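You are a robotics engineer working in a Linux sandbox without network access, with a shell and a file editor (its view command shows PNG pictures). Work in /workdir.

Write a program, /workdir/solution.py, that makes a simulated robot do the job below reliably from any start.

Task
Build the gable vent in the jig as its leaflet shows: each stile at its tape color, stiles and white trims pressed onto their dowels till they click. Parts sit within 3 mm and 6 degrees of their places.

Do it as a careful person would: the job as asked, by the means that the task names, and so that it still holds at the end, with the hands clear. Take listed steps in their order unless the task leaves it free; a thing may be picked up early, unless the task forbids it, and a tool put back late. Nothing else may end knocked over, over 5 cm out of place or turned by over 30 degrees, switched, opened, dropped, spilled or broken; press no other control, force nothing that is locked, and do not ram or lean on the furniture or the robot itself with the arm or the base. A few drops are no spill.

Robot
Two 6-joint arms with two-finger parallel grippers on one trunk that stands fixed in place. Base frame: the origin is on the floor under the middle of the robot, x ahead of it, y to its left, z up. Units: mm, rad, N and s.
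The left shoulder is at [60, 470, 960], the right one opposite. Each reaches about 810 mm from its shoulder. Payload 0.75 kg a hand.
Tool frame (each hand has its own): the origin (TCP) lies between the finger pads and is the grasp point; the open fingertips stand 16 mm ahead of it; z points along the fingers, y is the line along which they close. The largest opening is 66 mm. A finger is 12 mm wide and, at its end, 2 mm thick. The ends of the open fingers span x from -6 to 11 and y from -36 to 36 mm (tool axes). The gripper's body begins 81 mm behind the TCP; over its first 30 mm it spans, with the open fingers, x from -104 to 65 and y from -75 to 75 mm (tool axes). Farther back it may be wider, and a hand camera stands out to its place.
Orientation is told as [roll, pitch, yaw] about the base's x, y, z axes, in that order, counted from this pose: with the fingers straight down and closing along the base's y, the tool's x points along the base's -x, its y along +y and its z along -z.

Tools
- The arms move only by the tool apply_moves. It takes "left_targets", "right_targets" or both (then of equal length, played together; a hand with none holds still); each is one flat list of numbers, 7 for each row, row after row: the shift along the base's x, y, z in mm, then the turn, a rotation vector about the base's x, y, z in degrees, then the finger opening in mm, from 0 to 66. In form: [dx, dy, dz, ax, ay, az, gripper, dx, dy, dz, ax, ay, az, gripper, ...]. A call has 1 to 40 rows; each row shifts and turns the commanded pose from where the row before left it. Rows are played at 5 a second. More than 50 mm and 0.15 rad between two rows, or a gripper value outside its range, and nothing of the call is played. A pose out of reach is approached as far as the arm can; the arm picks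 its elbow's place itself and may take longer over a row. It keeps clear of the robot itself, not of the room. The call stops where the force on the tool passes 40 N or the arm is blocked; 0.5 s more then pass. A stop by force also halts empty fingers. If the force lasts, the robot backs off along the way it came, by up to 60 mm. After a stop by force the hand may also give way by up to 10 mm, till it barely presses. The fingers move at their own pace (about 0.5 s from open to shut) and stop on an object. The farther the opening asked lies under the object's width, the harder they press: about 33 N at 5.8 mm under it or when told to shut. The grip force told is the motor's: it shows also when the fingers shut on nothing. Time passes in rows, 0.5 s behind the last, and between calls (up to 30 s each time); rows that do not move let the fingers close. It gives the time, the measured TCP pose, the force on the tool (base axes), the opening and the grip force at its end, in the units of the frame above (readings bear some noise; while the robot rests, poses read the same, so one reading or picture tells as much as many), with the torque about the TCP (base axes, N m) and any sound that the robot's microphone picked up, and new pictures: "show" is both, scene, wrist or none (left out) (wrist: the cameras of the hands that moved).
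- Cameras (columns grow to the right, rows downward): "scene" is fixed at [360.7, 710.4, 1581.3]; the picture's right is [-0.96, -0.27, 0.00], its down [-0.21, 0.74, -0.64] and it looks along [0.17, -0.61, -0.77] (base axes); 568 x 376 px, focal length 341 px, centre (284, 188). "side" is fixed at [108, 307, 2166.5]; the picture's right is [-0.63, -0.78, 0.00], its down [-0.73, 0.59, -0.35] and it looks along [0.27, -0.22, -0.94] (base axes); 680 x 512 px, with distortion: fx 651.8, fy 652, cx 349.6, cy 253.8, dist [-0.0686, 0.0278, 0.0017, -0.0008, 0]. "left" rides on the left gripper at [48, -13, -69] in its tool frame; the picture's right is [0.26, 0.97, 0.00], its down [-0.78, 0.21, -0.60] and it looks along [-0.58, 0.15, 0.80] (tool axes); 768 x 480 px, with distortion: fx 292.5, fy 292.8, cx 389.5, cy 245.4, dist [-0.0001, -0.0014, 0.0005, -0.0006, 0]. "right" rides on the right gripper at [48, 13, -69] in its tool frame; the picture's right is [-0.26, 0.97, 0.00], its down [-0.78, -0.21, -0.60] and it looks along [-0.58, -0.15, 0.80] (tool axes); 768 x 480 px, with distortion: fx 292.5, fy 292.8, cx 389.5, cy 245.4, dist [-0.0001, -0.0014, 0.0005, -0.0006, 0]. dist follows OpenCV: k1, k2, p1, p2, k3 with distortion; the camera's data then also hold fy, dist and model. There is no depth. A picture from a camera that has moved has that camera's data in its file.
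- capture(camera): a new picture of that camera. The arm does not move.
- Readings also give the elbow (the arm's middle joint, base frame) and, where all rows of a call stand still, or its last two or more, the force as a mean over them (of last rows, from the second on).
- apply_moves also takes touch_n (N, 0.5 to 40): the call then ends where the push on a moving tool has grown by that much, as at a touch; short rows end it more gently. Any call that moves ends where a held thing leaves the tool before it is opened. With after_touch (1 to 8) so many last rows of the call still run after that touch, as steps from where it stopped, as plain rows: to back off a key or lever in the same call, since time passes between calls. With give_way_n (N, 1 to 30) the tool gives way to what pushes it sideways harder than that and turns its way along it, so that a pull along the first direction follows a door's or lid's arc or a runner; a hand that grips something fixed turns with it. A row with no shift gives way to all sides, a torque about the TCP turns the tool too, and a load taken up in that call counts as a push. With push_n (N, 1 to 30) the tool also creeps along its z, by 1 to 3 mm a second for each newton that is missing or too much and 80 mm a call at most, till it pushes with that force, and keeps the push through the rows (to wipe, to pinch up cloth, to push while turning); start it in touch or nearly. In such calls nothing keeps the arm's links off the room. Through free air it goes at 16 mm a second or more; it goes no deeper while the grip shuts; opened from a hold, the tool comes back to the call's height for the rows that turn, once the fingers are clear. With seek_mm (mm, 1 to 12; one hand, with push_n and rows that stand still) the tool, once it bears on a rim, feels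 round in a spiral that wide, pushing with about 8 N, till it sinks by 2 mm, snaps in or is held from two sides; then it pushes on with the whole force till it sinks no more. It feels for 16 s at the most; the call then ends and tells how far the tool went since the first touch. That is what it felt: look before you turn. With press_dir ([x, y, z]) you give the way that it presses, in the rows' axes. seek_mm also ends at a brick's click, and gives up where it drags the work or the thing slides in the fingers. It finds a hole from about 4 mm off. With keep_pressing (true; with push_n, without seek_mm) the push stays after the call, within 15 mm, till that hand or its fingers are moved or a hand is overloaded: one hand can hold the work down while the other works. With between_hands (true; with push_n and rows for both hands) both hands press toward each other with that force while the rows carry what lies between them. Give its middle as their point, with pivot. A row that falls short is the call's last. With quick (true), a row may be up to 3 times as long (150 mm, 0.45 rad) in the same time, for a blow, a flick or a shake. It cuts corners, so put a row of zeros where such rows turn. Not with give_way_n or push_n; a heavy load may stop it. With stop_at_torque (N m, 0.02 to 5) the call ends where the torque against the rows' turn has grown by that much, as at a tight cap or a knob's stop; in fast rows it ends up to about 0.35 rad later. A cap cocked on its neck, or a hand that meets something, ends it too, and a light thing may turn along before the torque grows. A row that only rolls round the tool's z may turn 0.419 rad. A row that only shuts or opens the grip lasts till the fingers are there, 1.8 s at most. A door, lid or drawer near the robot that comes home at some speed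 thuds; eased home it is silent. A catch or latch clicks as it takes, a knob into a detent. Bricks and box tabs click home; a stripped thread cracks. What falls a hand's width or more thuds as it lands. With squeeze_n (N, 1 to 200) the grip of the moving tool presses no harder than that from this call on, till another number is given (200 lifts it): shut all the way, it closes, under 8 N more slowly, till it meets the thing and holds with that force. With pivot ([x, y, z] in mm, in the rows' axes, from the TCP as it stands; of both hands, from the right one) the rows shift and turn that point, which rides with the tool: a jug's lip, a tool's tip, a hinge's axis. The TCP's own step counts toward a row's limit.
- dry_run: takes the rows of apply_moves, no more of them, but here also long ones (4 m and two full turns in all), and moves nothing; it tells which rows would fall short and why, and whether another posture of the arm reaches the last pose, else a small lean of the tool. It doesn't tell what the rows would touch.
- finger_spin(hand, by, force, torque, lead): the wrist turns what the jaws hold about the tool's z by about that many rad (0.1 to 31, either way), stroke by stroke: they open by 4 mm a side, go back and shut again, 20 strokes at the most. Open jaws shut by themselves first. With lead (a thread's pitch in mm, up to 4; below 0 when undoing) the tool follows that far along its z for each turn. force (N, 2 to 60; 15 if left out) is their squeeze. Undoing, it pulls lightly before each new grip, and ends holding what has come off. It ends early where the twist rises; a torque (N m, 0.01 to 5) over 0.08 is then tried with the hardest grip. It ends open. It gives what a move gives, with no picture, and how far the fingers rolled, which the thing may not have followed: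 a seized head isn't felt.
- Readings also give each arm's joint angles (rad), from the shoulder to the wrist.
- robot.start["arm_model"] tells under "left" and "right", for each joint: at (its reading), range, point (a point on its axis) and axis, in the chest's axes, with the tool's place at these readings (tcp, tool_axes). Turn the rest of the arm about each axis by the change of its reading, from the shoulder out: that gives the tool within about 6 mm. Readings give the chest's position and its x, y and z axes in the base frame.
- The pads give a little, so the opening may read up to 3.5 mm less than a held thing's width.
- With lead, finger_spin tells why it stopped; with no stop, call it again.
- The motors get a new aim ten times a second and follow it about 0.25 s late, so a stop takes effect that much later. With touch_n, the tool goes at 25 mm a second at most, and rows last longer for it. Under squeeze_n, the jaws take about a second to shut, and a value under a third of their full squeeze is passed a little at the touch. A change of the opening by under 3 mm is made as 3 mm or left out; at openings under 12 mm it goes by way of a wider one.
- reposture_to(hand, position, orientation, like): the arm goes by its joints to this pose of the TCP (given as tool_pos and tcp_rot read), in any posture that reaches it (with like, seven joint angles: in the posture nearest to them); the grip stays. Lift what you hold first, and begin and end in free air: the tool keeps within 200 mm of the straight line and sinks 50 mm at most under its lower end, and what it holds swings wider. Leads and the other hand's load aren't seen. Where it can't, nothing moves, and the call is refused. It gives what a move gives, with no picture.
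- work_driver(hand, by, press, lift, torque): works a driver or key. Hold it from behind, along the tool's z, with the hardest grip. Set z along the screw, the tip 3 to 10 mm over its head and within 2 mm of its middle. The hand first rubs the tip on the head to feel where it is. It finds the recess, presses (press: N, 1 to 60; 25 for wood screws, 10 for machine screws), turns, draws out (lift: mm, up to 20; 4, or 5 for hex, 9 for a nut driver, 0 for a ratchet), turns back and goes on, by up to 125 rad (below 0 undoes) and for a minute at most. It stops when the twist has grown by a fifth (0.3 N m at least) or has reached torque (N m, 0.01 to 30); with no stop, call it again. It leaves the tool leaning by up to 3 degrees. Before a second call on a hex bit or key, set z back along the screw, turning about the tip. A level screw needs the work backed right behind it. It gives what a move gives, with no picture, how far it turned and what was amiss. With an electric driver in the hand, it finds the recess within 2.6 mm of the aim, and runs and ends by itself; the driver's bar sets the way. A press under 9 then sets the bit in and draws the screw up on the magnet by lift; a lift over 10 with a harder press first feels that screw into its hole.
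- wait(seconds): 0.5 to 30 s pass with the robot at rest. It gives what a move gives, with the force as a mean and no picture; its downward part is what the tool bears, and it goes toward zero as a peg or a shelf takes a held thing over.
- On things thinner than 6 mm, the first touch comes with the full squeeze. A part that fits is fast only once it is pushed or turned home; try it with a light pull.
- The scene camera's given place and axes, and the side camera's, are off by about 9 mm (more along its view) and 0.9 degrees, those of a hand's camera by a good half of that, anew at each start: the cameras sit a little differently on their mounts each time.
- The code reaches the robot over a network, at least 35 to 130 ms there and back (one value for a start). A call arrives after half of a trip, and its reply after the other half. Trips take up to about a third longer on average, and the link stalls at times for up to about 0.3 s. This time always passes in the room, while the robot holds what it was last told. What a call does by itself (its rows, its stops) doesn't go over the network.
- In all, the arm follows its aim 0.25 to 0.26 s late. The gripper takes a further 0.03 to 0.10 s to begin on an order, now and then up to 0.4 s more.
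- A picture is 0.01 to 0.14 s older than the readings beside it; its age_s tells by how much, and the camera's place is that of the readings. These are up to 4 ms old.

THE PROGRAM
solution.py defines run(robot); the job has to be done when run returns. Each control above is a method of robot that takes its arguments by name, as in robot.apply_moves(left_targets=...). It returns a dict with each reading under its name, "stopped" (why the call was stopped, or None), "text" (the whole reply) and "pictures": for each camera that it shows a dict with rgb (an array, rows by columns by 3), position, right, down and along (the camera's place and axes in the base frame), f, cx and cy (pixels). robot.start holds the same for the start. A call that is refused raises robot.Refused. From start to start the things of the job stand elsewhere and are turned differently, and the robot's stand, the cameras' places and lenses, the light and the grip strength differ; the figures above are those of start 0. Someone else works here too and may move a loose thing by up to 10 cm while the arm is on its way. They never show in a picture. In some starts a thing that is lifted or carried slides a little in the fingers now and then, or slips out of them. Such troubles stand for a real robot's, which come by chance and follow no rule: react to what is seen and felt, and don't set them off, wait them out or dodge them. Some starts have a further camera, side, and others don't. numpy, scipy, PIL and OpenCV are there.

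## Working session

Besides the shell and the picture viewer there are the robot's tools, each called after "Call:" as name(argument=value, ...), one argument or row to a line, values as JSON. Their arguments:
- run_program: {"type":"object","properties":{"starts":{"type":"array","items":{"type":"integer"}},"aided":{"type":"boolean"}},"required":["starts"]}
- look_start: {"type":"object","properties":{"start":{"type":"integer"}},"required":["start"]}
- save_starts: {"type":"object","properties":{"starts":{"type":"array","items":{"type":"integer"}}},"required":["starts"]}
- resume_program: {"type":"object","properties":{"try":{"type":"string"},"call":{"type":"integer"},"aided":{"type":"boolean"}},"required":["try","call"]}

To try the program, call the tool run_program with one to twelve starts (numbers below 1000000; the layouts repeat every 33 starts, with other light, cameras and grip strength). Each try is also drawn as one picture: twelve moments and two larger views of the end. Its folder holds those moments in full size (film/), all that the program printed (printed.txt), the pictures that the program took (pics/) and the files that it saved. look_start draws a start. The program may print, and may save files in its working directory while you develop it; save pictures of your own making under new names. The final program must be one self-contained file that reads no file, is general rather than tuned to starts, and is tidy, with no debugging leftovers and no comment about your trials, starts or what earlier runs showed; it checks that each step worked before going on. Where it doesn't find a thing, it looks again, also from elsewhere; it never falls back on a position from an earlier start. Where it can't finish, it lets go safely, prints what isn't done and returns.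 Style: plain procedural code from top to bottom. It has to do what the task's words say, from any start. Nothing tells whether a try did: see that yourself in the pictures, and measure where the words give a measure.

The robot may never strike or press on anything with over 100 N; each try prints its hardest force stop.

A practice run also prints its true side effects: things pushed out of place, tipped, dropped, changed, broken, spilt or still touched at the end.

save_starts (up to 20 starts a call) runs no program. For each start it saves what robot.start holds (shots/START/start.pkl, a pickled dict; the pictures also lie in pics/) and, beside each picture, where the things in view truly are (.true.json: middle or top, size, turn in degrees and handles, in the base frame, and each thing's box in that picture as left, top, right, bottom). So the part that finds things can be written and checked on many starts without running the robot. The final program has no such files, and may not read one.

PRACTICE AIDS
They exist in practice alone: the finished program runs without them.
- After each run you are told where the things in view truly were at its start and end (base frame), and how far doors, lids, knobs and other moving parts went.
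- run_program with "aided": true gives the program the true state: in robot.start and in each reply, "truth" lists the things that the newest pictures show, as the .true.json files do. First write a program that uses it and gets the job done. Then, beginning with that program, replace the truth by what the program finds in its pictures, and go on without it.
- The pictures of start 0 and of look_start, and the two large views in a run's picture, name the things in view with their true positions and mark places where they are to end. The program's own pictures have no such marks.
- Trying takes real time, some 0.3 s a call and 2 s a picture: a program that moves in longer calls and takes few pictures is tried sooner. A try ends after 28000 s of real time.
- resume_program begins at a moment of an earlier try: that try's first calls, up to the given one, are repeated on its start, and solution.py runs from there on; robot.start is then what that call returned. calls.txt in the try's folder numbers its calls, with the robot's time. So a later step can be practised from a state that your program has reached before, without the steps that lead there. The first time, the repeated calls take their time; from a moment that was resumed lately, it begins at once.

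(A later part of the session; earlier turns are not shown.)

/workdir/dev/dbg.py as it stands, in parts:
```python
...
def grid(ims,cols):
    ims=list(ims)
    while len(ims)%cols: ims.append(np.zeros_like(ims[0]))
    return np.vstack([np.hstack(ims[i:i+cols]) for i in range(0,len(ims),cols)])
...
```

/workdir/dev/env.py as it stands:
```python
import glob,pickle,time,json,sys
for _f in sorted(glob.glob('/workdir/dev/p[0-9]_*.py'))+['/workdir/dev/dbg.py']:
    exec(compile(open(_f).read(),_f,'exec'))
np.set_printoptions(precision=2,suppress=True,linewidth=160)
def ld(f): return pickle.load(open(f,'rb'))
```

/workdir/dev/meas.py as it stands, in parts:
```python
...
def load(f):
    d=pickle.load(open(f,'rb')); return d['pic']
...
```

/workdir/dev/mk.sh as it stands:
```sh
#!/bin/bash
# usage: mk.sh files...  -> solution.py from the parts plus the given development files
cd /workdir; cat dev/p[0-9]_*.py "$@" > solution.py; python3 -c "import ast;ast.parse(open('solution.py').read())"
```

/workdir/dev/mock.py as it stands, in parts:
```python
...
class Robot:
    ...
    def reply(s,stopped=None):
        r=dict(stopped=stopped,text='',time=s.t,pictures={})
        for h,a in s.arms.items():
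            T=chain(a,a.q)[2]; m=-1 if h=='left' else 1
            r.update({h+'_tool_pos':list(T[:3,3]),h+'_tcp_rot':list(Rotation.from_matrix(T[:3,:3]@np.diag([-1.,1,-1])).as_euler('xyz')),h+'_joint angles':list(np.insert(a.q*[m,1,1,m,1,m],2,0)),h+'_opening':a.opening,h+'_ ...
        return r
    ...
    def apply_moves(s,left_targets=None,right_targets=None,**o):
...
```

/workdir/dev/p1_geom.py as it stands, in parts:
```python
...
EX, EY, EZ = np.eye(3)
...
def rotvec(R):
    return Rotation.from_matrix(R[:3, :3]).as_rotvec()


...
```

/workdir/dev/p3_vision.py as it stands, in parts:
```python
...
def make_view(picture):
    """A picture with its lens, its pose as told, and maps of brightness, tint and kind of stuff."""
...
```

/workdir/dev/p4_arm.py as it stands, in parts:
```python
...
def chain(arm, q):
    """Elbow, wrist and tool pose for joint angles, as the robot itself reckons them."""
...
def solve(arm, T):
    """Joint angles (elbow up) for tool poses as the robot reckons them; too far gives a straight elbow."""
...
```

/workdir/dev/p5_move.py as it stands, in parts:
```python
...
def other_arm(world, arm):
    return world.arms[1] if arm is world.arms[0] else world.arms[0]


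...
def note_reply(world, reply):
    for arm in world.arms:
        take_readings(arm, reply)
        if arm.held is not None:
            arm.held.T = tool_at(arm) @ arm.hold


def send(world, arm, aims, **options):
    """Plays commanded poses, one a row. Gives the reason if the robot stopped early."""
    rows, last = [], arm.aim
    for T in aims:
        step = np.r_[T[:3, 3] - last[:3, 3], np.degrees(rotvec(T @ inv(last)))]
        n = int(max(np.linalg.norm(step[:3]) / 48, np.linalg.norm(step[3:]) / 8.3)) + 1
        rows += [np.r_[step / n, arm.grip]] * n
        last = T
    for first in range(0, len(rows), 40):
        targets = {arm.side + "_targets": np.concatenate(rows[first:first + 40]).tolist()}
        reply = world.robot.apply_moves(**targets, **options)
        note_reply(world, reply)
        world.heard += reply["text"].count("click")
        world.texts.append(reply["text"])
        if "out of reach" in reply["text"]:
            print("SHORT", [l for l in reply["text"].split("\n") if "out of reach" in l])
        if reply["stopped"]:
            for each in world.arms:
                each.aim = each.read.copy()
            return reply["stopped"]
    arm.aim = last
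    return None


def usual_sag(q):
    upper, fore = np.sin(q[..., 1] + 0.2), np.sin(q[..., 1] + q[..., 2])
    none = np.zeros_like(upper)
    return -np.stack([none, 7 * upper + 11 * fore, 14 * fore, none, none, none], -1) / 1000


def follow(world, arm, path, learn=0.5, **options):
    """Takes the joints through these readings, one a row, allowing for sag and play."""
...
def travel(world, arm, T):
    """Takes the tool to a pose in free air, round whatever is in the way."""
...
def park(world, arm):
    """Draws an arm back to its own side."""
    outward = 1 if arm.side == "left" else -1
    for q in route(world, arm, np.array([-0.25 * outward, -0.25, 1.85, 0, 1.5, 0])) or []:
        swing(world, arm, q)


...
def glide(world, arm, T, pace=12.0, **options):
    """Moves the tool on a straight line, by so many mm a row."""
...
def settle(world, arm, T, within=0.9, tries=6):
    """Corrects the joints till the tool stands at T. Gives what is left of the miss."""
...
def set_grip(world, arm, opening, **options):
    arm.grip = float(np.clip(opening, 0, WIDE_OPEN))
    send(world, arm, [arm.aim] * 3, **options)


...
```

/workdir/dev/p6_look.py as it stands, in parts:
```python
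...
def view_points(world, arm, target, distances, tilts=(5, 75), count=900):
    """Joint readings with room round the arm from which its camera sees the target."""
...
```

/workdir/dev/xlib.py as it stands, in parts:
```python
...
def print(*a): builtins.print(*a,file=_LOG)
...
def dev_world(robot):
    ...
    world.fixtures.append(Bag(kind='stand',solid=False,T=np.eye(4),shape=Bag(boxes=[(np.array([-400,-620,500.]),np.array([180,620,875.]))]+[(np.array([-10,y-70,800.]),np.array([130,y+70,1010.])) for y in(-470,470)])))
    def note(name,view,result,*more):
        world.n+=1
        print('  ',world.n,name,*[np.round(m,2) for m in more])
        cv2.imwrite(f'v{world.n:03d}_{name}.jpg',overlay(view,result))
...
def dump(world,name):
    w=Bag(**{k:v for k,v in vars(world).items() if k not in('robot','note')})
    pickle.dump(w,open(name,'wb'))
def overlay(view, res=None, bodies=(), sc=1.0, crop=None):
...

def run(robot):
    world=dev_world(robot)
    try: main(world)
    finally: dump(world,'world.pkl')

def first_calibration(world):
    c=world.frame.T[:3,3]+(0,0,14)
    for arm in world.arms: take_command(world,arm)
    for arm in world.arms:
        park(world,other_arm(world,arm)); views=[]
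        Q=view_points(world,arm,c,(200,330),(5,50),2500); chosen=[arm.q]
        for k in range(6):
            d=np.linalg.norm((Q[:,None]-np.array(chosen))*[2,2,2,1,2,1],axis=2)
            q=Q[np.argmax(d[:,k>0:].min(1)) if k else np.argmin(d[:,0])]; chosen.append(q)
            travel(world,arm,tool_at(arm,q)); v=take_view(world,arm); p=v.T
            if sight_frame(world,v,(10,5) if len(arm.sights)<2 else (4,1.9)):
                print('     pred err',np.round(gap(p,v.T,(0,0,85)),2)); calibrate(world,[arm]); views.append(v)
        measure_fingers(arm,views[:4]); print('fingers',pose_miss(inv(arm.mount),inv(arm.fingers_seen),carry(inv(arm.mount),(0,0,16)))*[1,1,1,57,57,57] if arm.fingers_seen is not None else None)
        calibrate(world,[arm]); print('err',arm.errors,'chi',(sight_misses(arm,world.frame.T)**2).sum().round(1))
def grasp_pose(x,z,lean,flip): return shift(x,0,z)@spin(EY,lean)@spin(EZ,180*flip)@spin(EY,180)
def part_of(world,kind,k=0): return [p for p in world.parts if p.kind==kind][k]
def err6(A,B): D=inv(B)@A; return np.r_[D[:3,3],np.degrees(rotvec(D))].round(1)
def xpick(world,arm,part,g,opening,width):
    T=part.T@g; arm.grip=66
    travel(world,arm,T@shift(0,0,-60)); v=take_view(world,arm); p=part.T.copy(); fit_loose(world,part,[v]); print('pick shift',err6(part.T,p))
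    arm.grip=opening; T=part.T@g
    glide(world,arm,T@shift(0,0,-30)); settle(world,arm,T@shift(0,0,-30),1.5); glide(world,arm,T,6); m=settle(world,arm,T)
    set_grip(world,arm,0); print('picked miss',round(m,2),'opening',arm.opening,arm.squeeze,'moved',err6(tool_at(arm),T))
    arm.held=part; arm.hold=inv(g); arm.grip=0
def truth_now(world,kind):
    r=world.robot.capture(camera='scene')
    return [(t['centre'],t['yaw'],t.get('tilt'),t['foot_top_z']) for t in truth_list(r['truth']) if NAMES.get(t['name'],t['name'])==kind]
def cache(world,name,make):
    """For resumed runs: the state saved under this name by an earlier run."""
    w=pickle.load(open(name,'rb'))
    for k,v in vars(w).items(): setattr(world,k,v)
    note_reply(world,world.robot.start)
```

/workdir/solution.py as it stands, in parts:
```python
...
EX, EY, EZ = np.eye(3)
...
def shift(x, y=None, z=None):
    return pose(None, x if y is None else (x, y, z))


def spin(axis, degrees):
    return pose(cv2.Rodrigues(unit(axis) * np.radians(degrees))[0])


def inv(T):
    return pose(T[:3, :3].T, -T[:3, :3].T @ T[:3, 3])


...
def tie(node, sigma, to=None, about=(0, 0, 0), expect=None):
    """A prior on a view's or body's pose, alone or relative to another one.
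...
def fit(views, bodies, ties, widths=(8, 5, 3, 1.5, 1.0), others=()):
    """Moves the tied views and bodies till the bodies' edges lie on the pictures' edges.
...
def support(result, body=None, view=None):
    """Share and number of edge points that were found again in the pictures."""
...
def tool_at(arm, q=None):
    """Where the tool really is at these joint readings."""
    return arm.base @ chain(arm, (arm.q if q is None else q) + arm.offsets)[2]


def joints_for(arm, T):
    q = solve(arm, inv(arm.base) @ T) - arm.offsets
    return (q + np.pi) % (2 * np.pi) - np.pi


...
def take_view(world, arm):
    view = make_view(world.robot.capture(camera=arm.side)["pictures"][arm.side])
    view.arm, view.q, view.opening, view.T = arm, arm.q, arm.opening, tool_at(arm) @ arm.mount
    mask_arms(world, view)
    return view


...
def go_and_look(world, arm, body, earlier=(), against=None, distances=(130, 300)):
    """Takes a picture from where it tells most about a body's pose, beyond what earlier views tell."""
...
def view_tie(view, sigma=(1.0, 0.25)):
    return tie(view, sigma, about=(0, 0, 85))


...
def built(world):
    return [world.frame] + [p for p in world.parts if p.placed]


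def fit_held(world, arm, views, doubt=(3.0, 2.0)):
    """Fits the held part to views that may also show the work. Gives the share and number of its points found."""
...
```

```bash
cd /workdir; cat $(ls -d runs/*/ | tail -1)log.txt | cut -c1-220
```

```text
   1 sight 0.85 353 0.85
     pred err [8.01 2.26]
   2 sight 0.79 335 0.11
     pred err [3.31 0.32]
   3 sight 0.92 360 0.92
     pred err [3.7  0.48]
   4 sight 0.89 364 0.02
     pred err [0.54 0.11]
   5 sight 0.84 380 0.05
     pred err [0.7  0.25]
   6 sight 0.91 485 0.19
     pred err [1.62 0.33]
fingers [-1.15  1.9   3.34  0.06  0.14 -0.18]
err [ 0.13 -0.18  0.23  0.48 -0.77 -0.34 -0.68  0.19  0.27  0.72 -0.18 -0.55 -0.88 -0.13  0.66  0.5   0.13 -0.11] chi 18.4
   7 sight 0.9 374 0.4
     pred err [5.88 1.17]
   8 sight 0.82 344 0.29
     pred err [5.04 0.92]
   9 sight 0.83 407 0.26
     pred err [2.   0.15]
   10 sight 0.84 348 0.2
     pred err [1.63 0.33]
   11 sight 0.9 418 0.03
     pred err [0.72 0.04]
   12 sight 0.9 319 0.09
     pred err [1.08 0.24]
fingers [ 0.8   2.27  2.49 -0.12 -0.15 -0.26]
err [-0.39  0.11  0.14 -0.53  0.42  0.21  0.43 -0.05 -0.52 -0.4  -0.21  0.48 -0.15  0.76 -0.65  0.53  0.11 -0.03] chi 16.6
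learn 0.7 [[0.8, 0.8, 3.5], [0.7, 0.4, 2.0], [0.6, 0.4, 0.5], [0.7, 0.5, 1.1]]
learn 0.4 [[0.8, 0.7, 2.5], [0.9, 0.6, 1.5], [0.6, 0.5, 1.3], [0.6, 0.9, 1.1]]
learn 0.2 [[0.8, 0.8, 2.5], [0.5, 0.8, 2.0], [0.7, 0.8, 1.4], [0.6, 0.5, 0.9]]
   13 loose 0.68 187 1.82
pick shift [ 1.8 -1.1  1.9 -0.3 -0.2  0.1]
picked miss 0.58 opening 21.4 33.0 moved [ 0.2  0.   0.3  0.1 -0.   0.2]
   14 held 0.32 35 0.96 161 6.02
   15 held 0.9 235 0.82 314 6.02
   16 held 0.91 238 0.84 323 6.02
hold change [-1.2 -0.4  1.3  0.4 -0.5  0.2] pose [-1.8 -0.6 23.6  0.6 -0.5 -0. ]
22 [ 0.1 -0.4 21.4 -0.1  0.2 -0.1] [ 3.3 -2.5 -3.3] 0
17 [ 0.7  0.9 17.4  0.2 -0.1 -0.1] [ 2.5 -1.  -1.2] 0
14 [-1.4 -0.8 12.6 -0.1  0.3 -0.1] [-0.7 -1.1 -2.2] 0
12 [ 0.7  0.6 13.3  0.2 -0.2 -0.1] [-2.1  1.2  0.5] 0
10 [ 1.4  1.2 13.1  0.4 -0.5 -0. ] [-1.1  1.4  2.9] 0
   17 held 0.88 245 0.82 300 1.54
   seen [ 1.7  0.4 13.   0.4 -0.6 -0. ]
8 [ 1.3  1.3 12.7  0.1 -0.6  0.2] [-2.7  3.7  6.6] 0
6 [ 2.1  1.9 12.   0.1 -0.4  0.4] [-4.4  6.5  7.7] 0
4 [ 2.4  1.9 11.8  0.  -0.4  0.3] [-2.8  4.7 12.3] 0
   18 held 0.86 240 0.82 300 3.28
   seen [ 1.5  0.6 11.9 -0.5 -0.4  0.2]
2 [ 2.6  2.1 11.6  0.3 -0.8  0.4] [-3.1  7.4 19.2] 0
0 [ 2.7  2.2 11.1  0.3 -1.   0.3] [-5.8 11.5 23.3] 0
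-2 [ 4.4  2.1  5.4  0.1 -1.   0.1] [-6.2 10.7 20.8] 0
   19 held 0.77 207 0.81 283 11.62
   seen [ 2.3  3.   8.6 -0.8 -1.1 -0.4]
-4 [ 4.5  2.4  4.9  0.4 -1.   0. ] [-4.4  7.7 23.6] 0
-6 [ 5.   2.3  4.4  0.6 -1.1  0. ] [-4.5  7.2 25.4] 0
   20 held 0.78 208 0.8 280 17.43
   seen [ 2.4  3.3  8.3 -0.9 -1.3 -0.5]
[([353.0, 28.0, 791.0], -90.0, 1, [763.0, 818.0])]
0 [  1.5  -0.2 -11.    0.5   0.1  -0.1] [-2.2  2.4 16.8] None []
1 [  1.8  -0.2 -11.    0.6  -0.   -0.3] [-3.4  7.2 19.2] None []
2 [  2.3  -0.3 -11.8   0.6  -0.2  -0.5] [-5.   7.8 21.7] None []
3 [  2.9  -0.1 -14.    0.5  -0.4  -0.3] [-5.4  8.5 23.9] None []
4 [  3.3   0.  -14.2   0.5  -0.6  -0.5] [-6.9 11.4 28.7] None []
5 [  5.1   1.2 -14.5   0.7  -0.9  -0.3] [-8.  13.8 31.2] None []
6 [  5.    1.3 -14.2   0.6  -1.   -0.3] [-1.2  2.8  6. ] stopped in row 1 (left hand): the force on the tool passed its limit at 40 N (the readings are from after the stop); the commanded pose is now the measured one []
   21 held 0.32 51 0.78 270 3.07
   seen [  4.6   0.6 -15.    0.7  -0.8  -0.4]
[([352.0, 29.0, 779.0], -90.0, 0, [752.0, 806.0])]
```

```bash
cd /workdir; python3 - <<'E'
exec(open('dev/env.py').read())
w=ld('runs/013_start7/world.pkl')
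import re
for t in w.texts[-14:]:
    x=[l for l in t.split('\n') if not re.match(r'(time|left_|right_|chest|left joints|right joints)',l)]
    if x: print(x)
ims=[cv2.imread(f'runs/013_start7/v{i:03d}_held.jpg') for i in (14,15,16,18,20,21)]
cv2.imwrite('tmp/a.png',grid([i[:330] for i in ims],2))
E
tail -12 runs/013_start7/calls.txt; ls runs/013_start7/pics | tail -5
```

```text
182 234.4 s apply_moves
183 234.4 s capture
184 234.6 s capture
185 235.4 s apply_moves
186 236.2 s apply_moves
187 237.0 s apply_moves
188 237.8 s apply_moves
189 238.6 s apply_moves
190 239.4 s apply_moves
191 240.5 s apply_moves
192 240.7 s capture
193 240.9 s capture
208_scene.png
216_right.json
216_right.png
217_scene.json
217_scene.png
```

View /workdir/tmp/a.png

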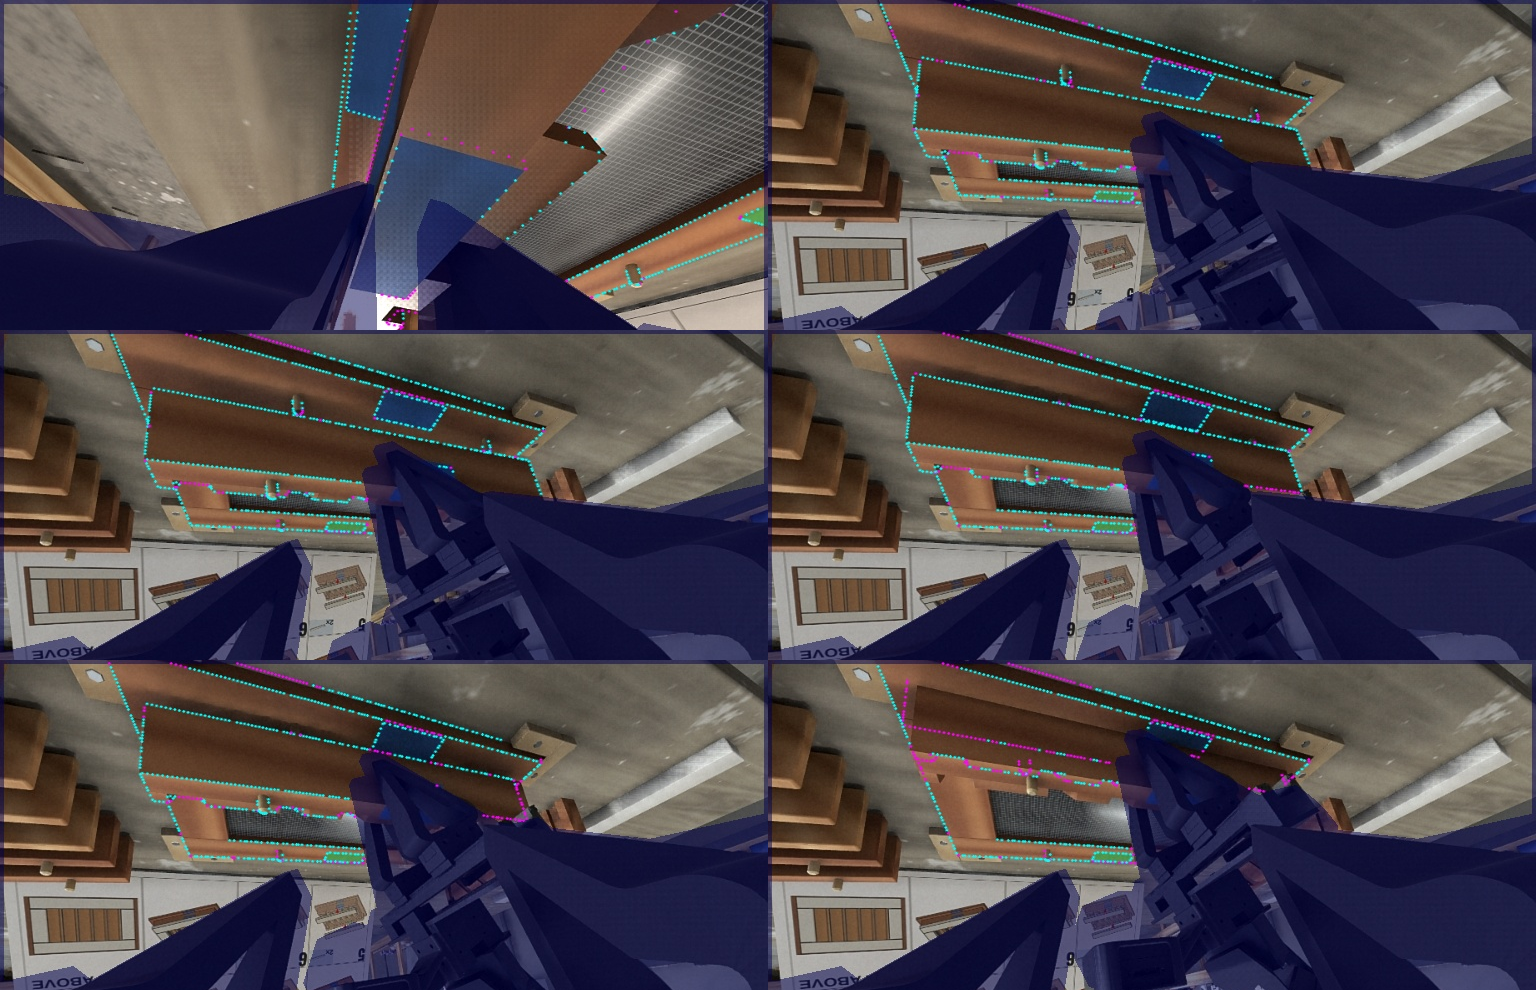

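```bash
cd /workdir
python3 - <<'E'
s=open('dev/xlib.py').read()
a=s.index('def run(robot)'); b=s.index('def first_calibration')
s=s[:a]+'''import re
RESUME=None
class Counting:
    def __init__(s,r): s.r=r; s.n=0; s.start=r.start; s.Refused=r.Refused
    def __getattr__(s,k):
        def f(**kw):
            s.n+=1; r=getattr(s.r,k)(**kw)
            x=[l for l in r.get('text','').split('\\n') if l and not re.match(r'(time|left_|right_|chest|left joints|right joints|truth)',l)] if k not in('capture','dry_run') else []
            if x: print('  >>',s.n,' | '.join(x)[:260])
            return r
        return f
def mark(world,name):
    world.calls=world.robot.n; dump(world,name+'.pkl'); print('MARK',name,world.calls)
def make_note(world):
    def note(name,view,result,*more):
        world.n+=1
        print('  ',world.n,name,*[np.round(m,2) for m in more])
        cv2.imwrite(f'v{world.n:03d}_{name}.jpg',overlay(view,result))
    return note
def run(robot):
    robot=Counting(robot)
    if RESUME:
        world=pickle.load(open('/workdir/runs/'+RESUME+'.pkl','rb')); world.robot=robot; robot.n=world.calls; world.note=make_note(world)
    else: world=dev_world(robot)
    try: main(world)
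    finally: dump(world,'world.pkl')
'''+s[b:]
a=s.index('    def note(name'); b=s.index('    return world')
s=s[:a]+'    world.note=make_note(world)\n'+s[b:]
s=s[:s.index('def cache(')]
s+='''def xhover(world,arm,p,goal,up):
    O=other_arm(world,arm)
    T=lambda: shift(0,0,up)@goal@inv(arm.hold)
    travel(world,arm,T()); settle(world,arm,T())
    v0=take_view(world,arm); v1=go_and_look(world,O,p,[v0],built(world))
    h=arm.hold; fit_held(world,arm,[v0,v1]); print('hold change',err6(arm.hold,h),'pose',err6(p.T,goal)); settle(world,arm,T())
def xseen(world,arm,p,goal,z=None):
    v=take_view(world,arm); keep=p.T.copy(); best=None
    for dz in ((0,4,8,12) if z is None else (z,)):
        p.T=goal@shift(0,0,dz); r=fit([v],[p]+[b for b in built(world) if b is not p],[tie(p,(3,2)),view_tie(v)],(8,5,3,1.5,1))
        if best is None or r.total>best[0]: best=(r.total,p.T.copy(),support(r,p))
    p.T=keep; print('   seen',err6(best[1],goal),np.round(best[2],2),truth_now(world,p.kind)); return best[1]
'''
open('dev/xlib.py','w').write(s)
s=open('dev/p5_move.py').read()
s=s.replace('''        world.texts.append(reply["text"])
        if "out of reach" in reply["text"]:
            print("SHORT", [l for l in reply["text"].split("\\n") if "out of reach" in l])
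''','')
open('dev/p5_move.py','w').write(s)
E
cat > dev/x3.py <<'E'
def main(world):
    first_calibration(world); mark(world,'cal')
    L,R=world.arms; park(world,R)
    p=part_of(world,'blue stile'); g=grasp_pose(0,32,-25,0)
    xpick(world,L,p,g,36,22)
    glide(world,L,shift(0,0,60)@tool_at(L))
    goal=world.frame.T@shift(0,-79,14)
    xhover(world,L,p,goal,20); mark(world,'hover')
    for z in (16,14,12,11,10,9,8,7,6):
        T=shift(0,0,z)@goal@inv(L.hold)
        if z>13: settle(world,L,T)
        else: follow(world,L,[joints_for(L,T)],learn=0.1)
        print(z,err6(p.T,goal),L.force)
    xseen(world,R,p,goal); mark(world,'down')
    L.held=None; set_grip(world,L,30); xseen(world,R,p,goal)
    glide(world,L,tool_at(L)@shift(0,0,-50)); P=xseen(world,R,p,goal); p.T=P; set_grip(world,L,0); mark(world,'free')
    for x in (-20,):
        T=P@shift(x,-3,44)@spin(EY,-20)@spin(EY,180)@shift(0,0,-16)
        glide(world,L,shift(0,0,10)@T); settle(world,L,shift(0,0,4)@T)
        for k in range(14):
            if send(world,L,[shift(0,0,-3)@L.aim]): break
            print(k,(inv(goal)@tool_at(L)@shift(0,0,16))[:3,3].round(1),L.force)
            if L.force[2]>30: break
        xseen(world,R,p,goal)
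        glide(world,L,shift(0,0,20)@T); xseen(world,R,p,goal)
    mark(world,'blue')
E
dev/mk.sh dev/xlib.py dev/x3.py; python3 dev/mock.py 7 a 2>&1 | tail -3
```

```text
MOCK put down blue stile [351.  30. 740.] fell 20.6
mock done: calls 90 pics 22 sim 140 cpu 5
```

Call:
run_program(
  starts=[7],
  aided=true,
)

```text
start 7: the program ran to its end; ended at 166 s after 103 calls; force stops 0; side effects: none; picture: runs/014_start7/film.png
truly, at the start (base frame, mm): end board middle [481.0, -238.0, 773.0], turned -91.0 degrees; end board middle [515.0, -239.0, 773.0], turned -91.0 degrees; cedar slat middle [311.0, -236.0, 770.0], turned -91.0 degrees; cedar slat middle [345.0, -236.0, 770.0], turned -91.0 degrees; cedar slat middle [379.0, -237.0, 770.0], turned -91.0 degrees; cedar slat middle [413.0, -237.0, 770.0], turned -91.0 degrees; cedar slat middle [447.0, -238.0, 770.0], turned -91.0 degrees; blue taped stile middle [426.0, 241.0, 767.0], turned 0.0 degrees; green taped stile middle [508.0, 288.0, 767.0], turned 2.0 degrees; long trim middle [401.0, 371.0, 749.0], turned -4.0 degrees; long trim middle [568.0, 501.0, 749.0], turned -8.0 degrees; short trim middle [432.0, -420.0, 749.0], turned 176.0 degrees; short trim middle [615.0, -391.0, 749.0], turned -1.0 degrees; slat rack middle [413.0, -237.0, 750.0], turned -91.0 degrees; screen frame middle [430.0, 30.0, 753.0], turned -90.0 degrees; gable vent leaflet middle [698.0, -88.0, 873.0], turned -96.0 degrees
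truly, at the end (base frame, mm): end board middle [481.0, -238.0, 773.0], turned -91.0 degrees; end board middle [515.0, -239.0, 773.0], turned -91.0 degrees; cedar slat middle [311.0, -236.0, 770.0], turned -91.0 degrees; cedar slat middle [345.0, -236.0, 770.0], turned -91.0 degrees; cedar slat middle [379.0, -237.0, 770.0], turned -91.0 degrees; cedar slat middle [413.0, -237.0, 770.0], turned -91.0 degrees; cedar slat middle [447.0, -238.0, 770.0], turned -91.0 degrees; blue taped stile middle [352.0, 30.0, 779.0], turned -90.0 degrees; green taped stile middle [507.0, 288.0, 767.0], turned 2.0 degrees; long trim middle [401.0, 371.0, 749.0], turned -4.0 degrees; long trim middle [568.0, 501.0, 749.0], turned -8.0 degrees; short trim middle [432.0, -420.0, 749.0], turned 176.0 degrees; short trim middle [615.0, -391.0, 749.0], turned -1.0 degrees; screen frame middle [431.0, 30.0, 753.0], turned -90.0 degrees; slat rack middle [413.0, -237.0, 750.0], turned -91.0 degrees; gable vent leaflet middle [698.0, -88.0, 873.0], turned -96.0 degrees
```

```bash
cd /workdir; sed -n '/MARK cal/,$p' $(ls -d runs/*/ | tail -1)log.txt | cut -c1-220
```

```text
MARK cal 34
   13 loose 0.7 192 2.36
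pick shift [ 1.7 -1.3  2.2 -0.5 -0.1  0.2]
picked miss 0.6 opening 21.4 32.5 moved [ 0.6  0.2  0.6 -0.1  0.1  0.2]
   14 held 0.46 57 0.96 157 6.14
   15 held 0.92 248 0.8 303 6.14
hold change [-0.4 -0.5 -5.6  0.2 -1.3 -0.5] pose [-0.4 -0.8 14.4  0.3 -1.2 -0.7]
MARK hover 59
16 [ 0.  -0.4 16.6 -0.1 -0.1  0. ] [-1.8  1.7  0.4]
14 [ 0.2  0.6 13.8 -0.   0.1  0. ] [-1.4  3.   0.3]
12 [ 2.   0.8 12.6  0.1 -0.3 -0.2] [-0.2  1.1  0.9]
11 [ 1.6  0.6 12.4  0.1 -0.2 -0.3] [ 0.4 -2.1  0. ]
10 [ 0.  -0.5  9.1 -0.2  0.1  0. ] [ 0.1 -0.9 -0.9]
9 [ 0.3  0.1  9.1 -0.1  0.  -0.2] [ 0.1  0.2 -2.5]
8 [ 1.   0.4  8.2  0.  -0.2  0.2] [0.2 0.  0.6]
7 [-0.3  0.7  5.2  0.1  0.1  0.1] [-0.5  0.3  0.9]
6 [-0.6  0.3  4.9  0.1  0.2 -0.2] [ 1.4 -1.3 -2. ]
   seen [-0.4 -1.2  5.2  0.3 -0.1  0.1] [  0.85 245.  ] [([351.0, 30.0, 784.0], -90.0, 0, [756.0, 812.0])]
MARK down 73
   seen [-0.5 -1.3  2.   0.1 -0.5  0. ] [  0.88 252.  ] [([351.0, 31.0, 780.0], -90.0, 0, [753.0, 807.0])]
   seen [-0.4 -1.3  1.9  0.2 -0.5 -0. ] [  0.82 349.  ] [([351.0, 31.0, 780.0], -90.0, 0, [753.0, 807.0])]
MARK free 80
0 [-20.2  -3.8  47.8] [-2.1  0.4 -0.1]
1 [-19.3  -2.8  47.3] [-1.3  1.3  2.5]
2 [-18.4  -2.4  46.8] [-2.5  4.   6.9]
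3 [-17.7  -1.9  46.8] [-3.4  4.8  9.9]
4 [-16.6  -1.1  47. ] [-3.1  5.9 13.6]
5 [-15.5  -0.5  46.7] [-4.9  6.7 18.3]
6 [-14.6   0.3  46.8] [-6.6  6.5 18.8]
7 [-13.5   0.8  46.8] [-5.9  8.4 19.3]
  >> 94 heard: snap
8 [-12.9   1.5  45.9] [-6.4  8.3 22.3]
9 [-11.8   2.1  45.8] [-6.5  9.3 25.1]
10 [-10.7   2.9  45.6] [-6.7 10.1 26.7]
11 [-9.7  3.6 46. ] [-7.5  9.9 28.8]
12 [-8.4  4.7 45.7] [-8.9 11.8 30.7]
   seen [-0.1 -1.   0.7  0.3 -0.4  0. ] [  0.85 340.  ] [([352.0, 30.0, 779.0], -90.0, 0, [752.0, 806.0])]
   seen [-0.1 -1.2  1.   0.5 -0.4  0.1] [  0.82 352.  ] [([352.0, 30.0, 779.0], -90.0, 0, [752.0, 806.0])]
MARK blue 103
```

```bash
cd /workdir
cat >> dev/xlib.py <<'E'
def save_view(v,name): pickle.dump(dict(rgb=v.rgb,T=v.T,free=v.free>0.5,side=v.arm.side,q=v.q,lens=v.arm.lens,opening=v.opening),open(name+'.pkl','wb'))
def xviews(world,arm,c,dist,tilts,n,name,sight=False):
    Q=view_points(world,arm,np.array(c,float),dist,tilts,3000); E=(tool_at(arm,Q)@arm.mount)[:,:3,3]; chosen=[0]
    for k in range(n-1): chosen.append(np.argmax(np.linalg.norm(E[:,None]-E[chosen],axis=2).min(1)))
    for k,i in enumerate(chosen):
        try: travel(world,arm,tool_at(arm,Q[i]))
        except Setback as e: print('skip',e); continue
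        save_view(take_view(world,arm),f'{name}{k:02d}')
E
cat >> dev/dbg.py <<'E'
def load_view(f):
    d=ld(f); L=d['lens']; T=d['T']
    v=make_view(dict(rgb=d['rgb'],position=T[:3,3],right=T[:3,0],down=T[:3,1],along=T[:3,2],f=L['fx'],fy=L['fy'],cx=L['cx'],cy=L['cy'],dist=L['dist']))
    v.free=d['free'].astype(np.float32); v.side=d['side']; v.q=d['q']; v.opening=d['opening']; return v
def err6(A,B): D=inv(B)@A; return np.r_[D[:3,3],np.degrees(rotvec(D))].round(2)
E
cat > dev/x4.py <<'E'
RESUME='014_start7/blue'
def main(world):
    L,R=world.arms; p=part_of(world,'blue stile'); goal=world.frame.T@shift(0,-80,14); p.T=goal; p.placed=True
    world.raw=[]
    for x,lean,yaw in ((20,-20,0),(-30,-40,0),(100,10,20)):
        T=goal@shift(x,-3,44)@spin(EZ,yaw)@spin(EY,lean)@spin(EY,180)@shift(0,0,-16)
        travel(world,L,shift(0,0,25)@T); settle(world,L,shift(0,0,4)@T); a=L.aim
        for k in list(range(9))+[6,4,2,0]:
            A=shift(0,0,-3*k)@a; st=np.r_[A[:3,3]-L.aim[:3,3],0,0,0,0]
            r=world.robot.apply_moves(left_targets=list(st)+[0]*7*3); note_reply(world,r); L.aim=A
            world.raw.append((L.q,solve(L,A),L.force,r['left_ft_torque']))
        glide(world,L,shift(0,0,25)@T)
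    set_grip(world,L,66); c=world.frame.T[:3,3]
    xviews(world,L,c+(-30,0,25),(170,240),(15,72),8,'fl'); 
    xviews(world,L,(470,330,750),(200,300),(10,60),5,'tl'); park(world,L)
    xviews(world,R,c+(-30,0,25),(170,240),(15,72),8,'fr')
    xviews(world,R,(413,-237,765),(150,240),(5,70),10,'rack'); xviews(world,R,(520,-410,750),(180,260),(10,60),4,'tr')
    mark(world,'viewed')
E
dev/mk.sh dev/xlib.py dev/x4.py
```

```text
(no output)
```

Call:
resume_program(
  try="014_start7",
  call=103,
  aided=true,
)

```text
start 7: the program crashed; ended at 214 s after 39 calls; force stops 0; side effects: none; picture: runs/015_start7/film.png
truly, at the start (base frame, mm): end board middle [481.0, -238.0, 773.0], turned -91.0 degrees; end board middle [515.0, -239.0, 773.0], turned -91.0 degrees; cedar slat middle [311.0, -236.0, 770.0], turned -91.0 degrees; cedar slat middle [345.0, -236.0, 770.0], turned -91.0 degrees; cedar slat middle [379.0, -237.0, 770.0], turned -91.0 degrees; cedar slat middle [413.0, -237.0, 770.0], turned -91.0 degrees; cedar slat middle [447.0, -238.0, 770.0], turned -91.0 degrees; blue taped stile middle [426.0, 241.0, 767.0], turned 0.0 degrees; green taped stile middle [508.0, 288.0, 767.0], turned 2.0 degrees; long trim middle [401.0, 371.0, 749.0], turned -4.0 degrees; long trim middle [568.0, 501.0, 749.0], turned -8.0 degrees; short trim middle [432.0, -420.0, 749.0], turned 176.0 degrees; short trim middle [615.0, -391.0, 749.0], turned -1.0 degrees; slat rack middle [413.0, -237.0, 750.0], turned -91.0 degrees; screen frame middle [430.0, 30.0, 753.0], turned -90.0 degrees; gable vent leaflet middle [698.0, -88.0, 873.0], turned -96.0 degrees
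truly, at the end (base frame, mm): end board middle [481.0, -238.0, 773.0], turned -91.0 degrees; end board middle [515.0, -239.0, 773.0], turned -91.0 degrees; cedar slat middle [311.0, -236.0, 770.0], turned -91.0 degrees; cedar slat middle [345.0, -236.0, 770.0], turned -91.0 degrees; cedar slat middle [379.0, -237.0, 770.0], turned -91.0 degrees; cedar slat middle [413.0, -237.0, 770.0], turned -91.0 degrees; cedar slat middle [447.0, -238.0, 770.0], turned -91.0 degrees; blue taped stile middle [351.0, 31.0, 779.0], turned -90.0 degrees; green taped stile middle [507.0, 288.0, 767.0], turned 2.0 degrees; long trim middle [401.0, 371.0, 749.0], turned -4.0 degrees; long trim middle [568.0, 501.0, 749.0], turned -8.0 degrees; short trim middle [432.0, -420.0, 749.0], turned 176.0 degrees; short trim middle [615.0, -391.0, 749.0], turned -1.0 degrees; screen frame middle [430.0, 30.0, 753.0], turned -90.0 degrees; slat rack middle [413.0, -237.0, 750.0], turned -91.0 degrees; gable vent leaflet middle [698.0, -88.0, 873.0], turned -96.0 degrees
Traceback (most recent call last):
  File "solution.py", line 1064, in run
    try: main(world)
         ~~~~^^^^^^^
  File "solution.py", line 1119, in main
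    travel(world,L,shift(0,0,25)@T); settle(world,L,shift(0,0,4)@T); a=L.aim
    ~~~~~~^^^^^^^^^^^^^^^^^^^^^^^^^
  File "solution.py", line 764, in travel
    raise Setback("out of reach")
<run_path>.Setback: out of reach
```

```bash
cd /workdir; D=$(ls -d runs/*/ | tail -1); echo $D; cat ${D}log.txt | cut -c1-220; cat > tmp/t13.py <<E
exec(open('dev/env.py').read())
w=ld('${D}world.pkl'); a=w.arms[0]
def jac(arm,q):
    T=chain(arm,q+1e-5*np.eye(7,6))[2]
    return np.array([np.r_[t[:3,3]-T[6,:3,3],rotvec(t@inv(T[6]))] for t in T[:6]]).T/1e-5
tau=np.array([-jac(a,q).T@np.r_[np.array(F)/1000,M] for q,c,F,M in w.raw]); lead=np.array([c-q-usual_sag(q) for q,c,F,M in w.raw])
for j in range(6):
    A=np.column_stack([lead[:,j],np.ones(len(lead))]); x=np.linalg.lstsq(A,tau[:,j],rcond=None)[0]; print(j,x,np.std(tau[:,j]-A@x).round(3),np.ptp(tau[:,j]).round(2))
for r in w.raw[13:26]: print(chain(a,r[0])[2][:3,3].round(1),r[2],r[3],(1000*(r[1]-r[0])).round(0))
E
python3 tmp/t13.py
```

```text
runs/015_start7/
0 [47.37  0.1 ] 0.289 1.0
1 [174.15   1.48] 1.381 9.78
2 [155.17   0.4 ] 0.831 4.6
3 [25.8   0.23] 0.076 0.8
4 [85.43 -0.44] 0.305 2.11
5 [ 2.11 -0.01] 0.021 0.11
[352.2  69.9 818.9] [ 2.1 -2.1 -0.5] [0.0, 0.03, -0.01] [  1. -26.   2.  -3.  -2.   5.]
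[352.3  69.7 818.8] [-0.2 -0.4  1.2] [-0.01, 0.04, -0.01] [  1. -19.   1.  -9.  -3.  12.]
[354.   69.6 819. ] [ 0.2 -0.8  0.2] [-0.02, 0.0, -0.03] [  1. -11.  -0.  -5.   2.  11.]
[354.4  69.2 818.6] [-0.2 -0.5  2.7] [0.0, 0.02, -0.03] [ 0. -6. -2.  0.  2.  5.]
[354.8  68.6 818.7] [-2.5  1.8  7.6] [0.05, 0.04, 0.03] [ 0.  1. -2.  1.  1.  7.]
[355.1  67.4 818.4] [-2.   4.4 10. ] [0.03, 0.03, -0.05] [ 1.  5.  0.  0. -2. 10.]
[355.6  66.5 818.5] [-3.4  5.6 15.3] [0.06, 0.06, 0.0] [ 1. 11. -1.  7. -3.  6.]
[356.3  65.8 818.7] [-4.5  5.9 17.7] [0.12, 0.01, 0.01] [-0. 16. -1. 12. -6.  1.]
[356.6  65.4 818.6] [-5.   7.5 19.6] [0.05, 0.03, 0.01] [ 0. 23. -1.  6. -6.  7.]
[356.5  65.4 818.8] [-0.9  0.  12.4] [-0.05, 0.02, -0.01] [ 0.  8.  2. 20. -4. -5.]
[355.8  66.3 818.9] [ 1.7 -3.4  6.2] [-0.04, -0.01, -0.01] [ 2. -4.  3. 16.  1. -4.]
[354.9  67.7 818.5] [ 0.7 -2.3  3.7] [-0.08, -0.04, 0.01] [  2. -16.   4.   8.   4.  -1.]
[353.6  69.4 818.6] [ 0.6 -1.5  1.2] [-0.05, -0.06, 0.03] [  2. -27.   2.   9.   5.  -7.]
```

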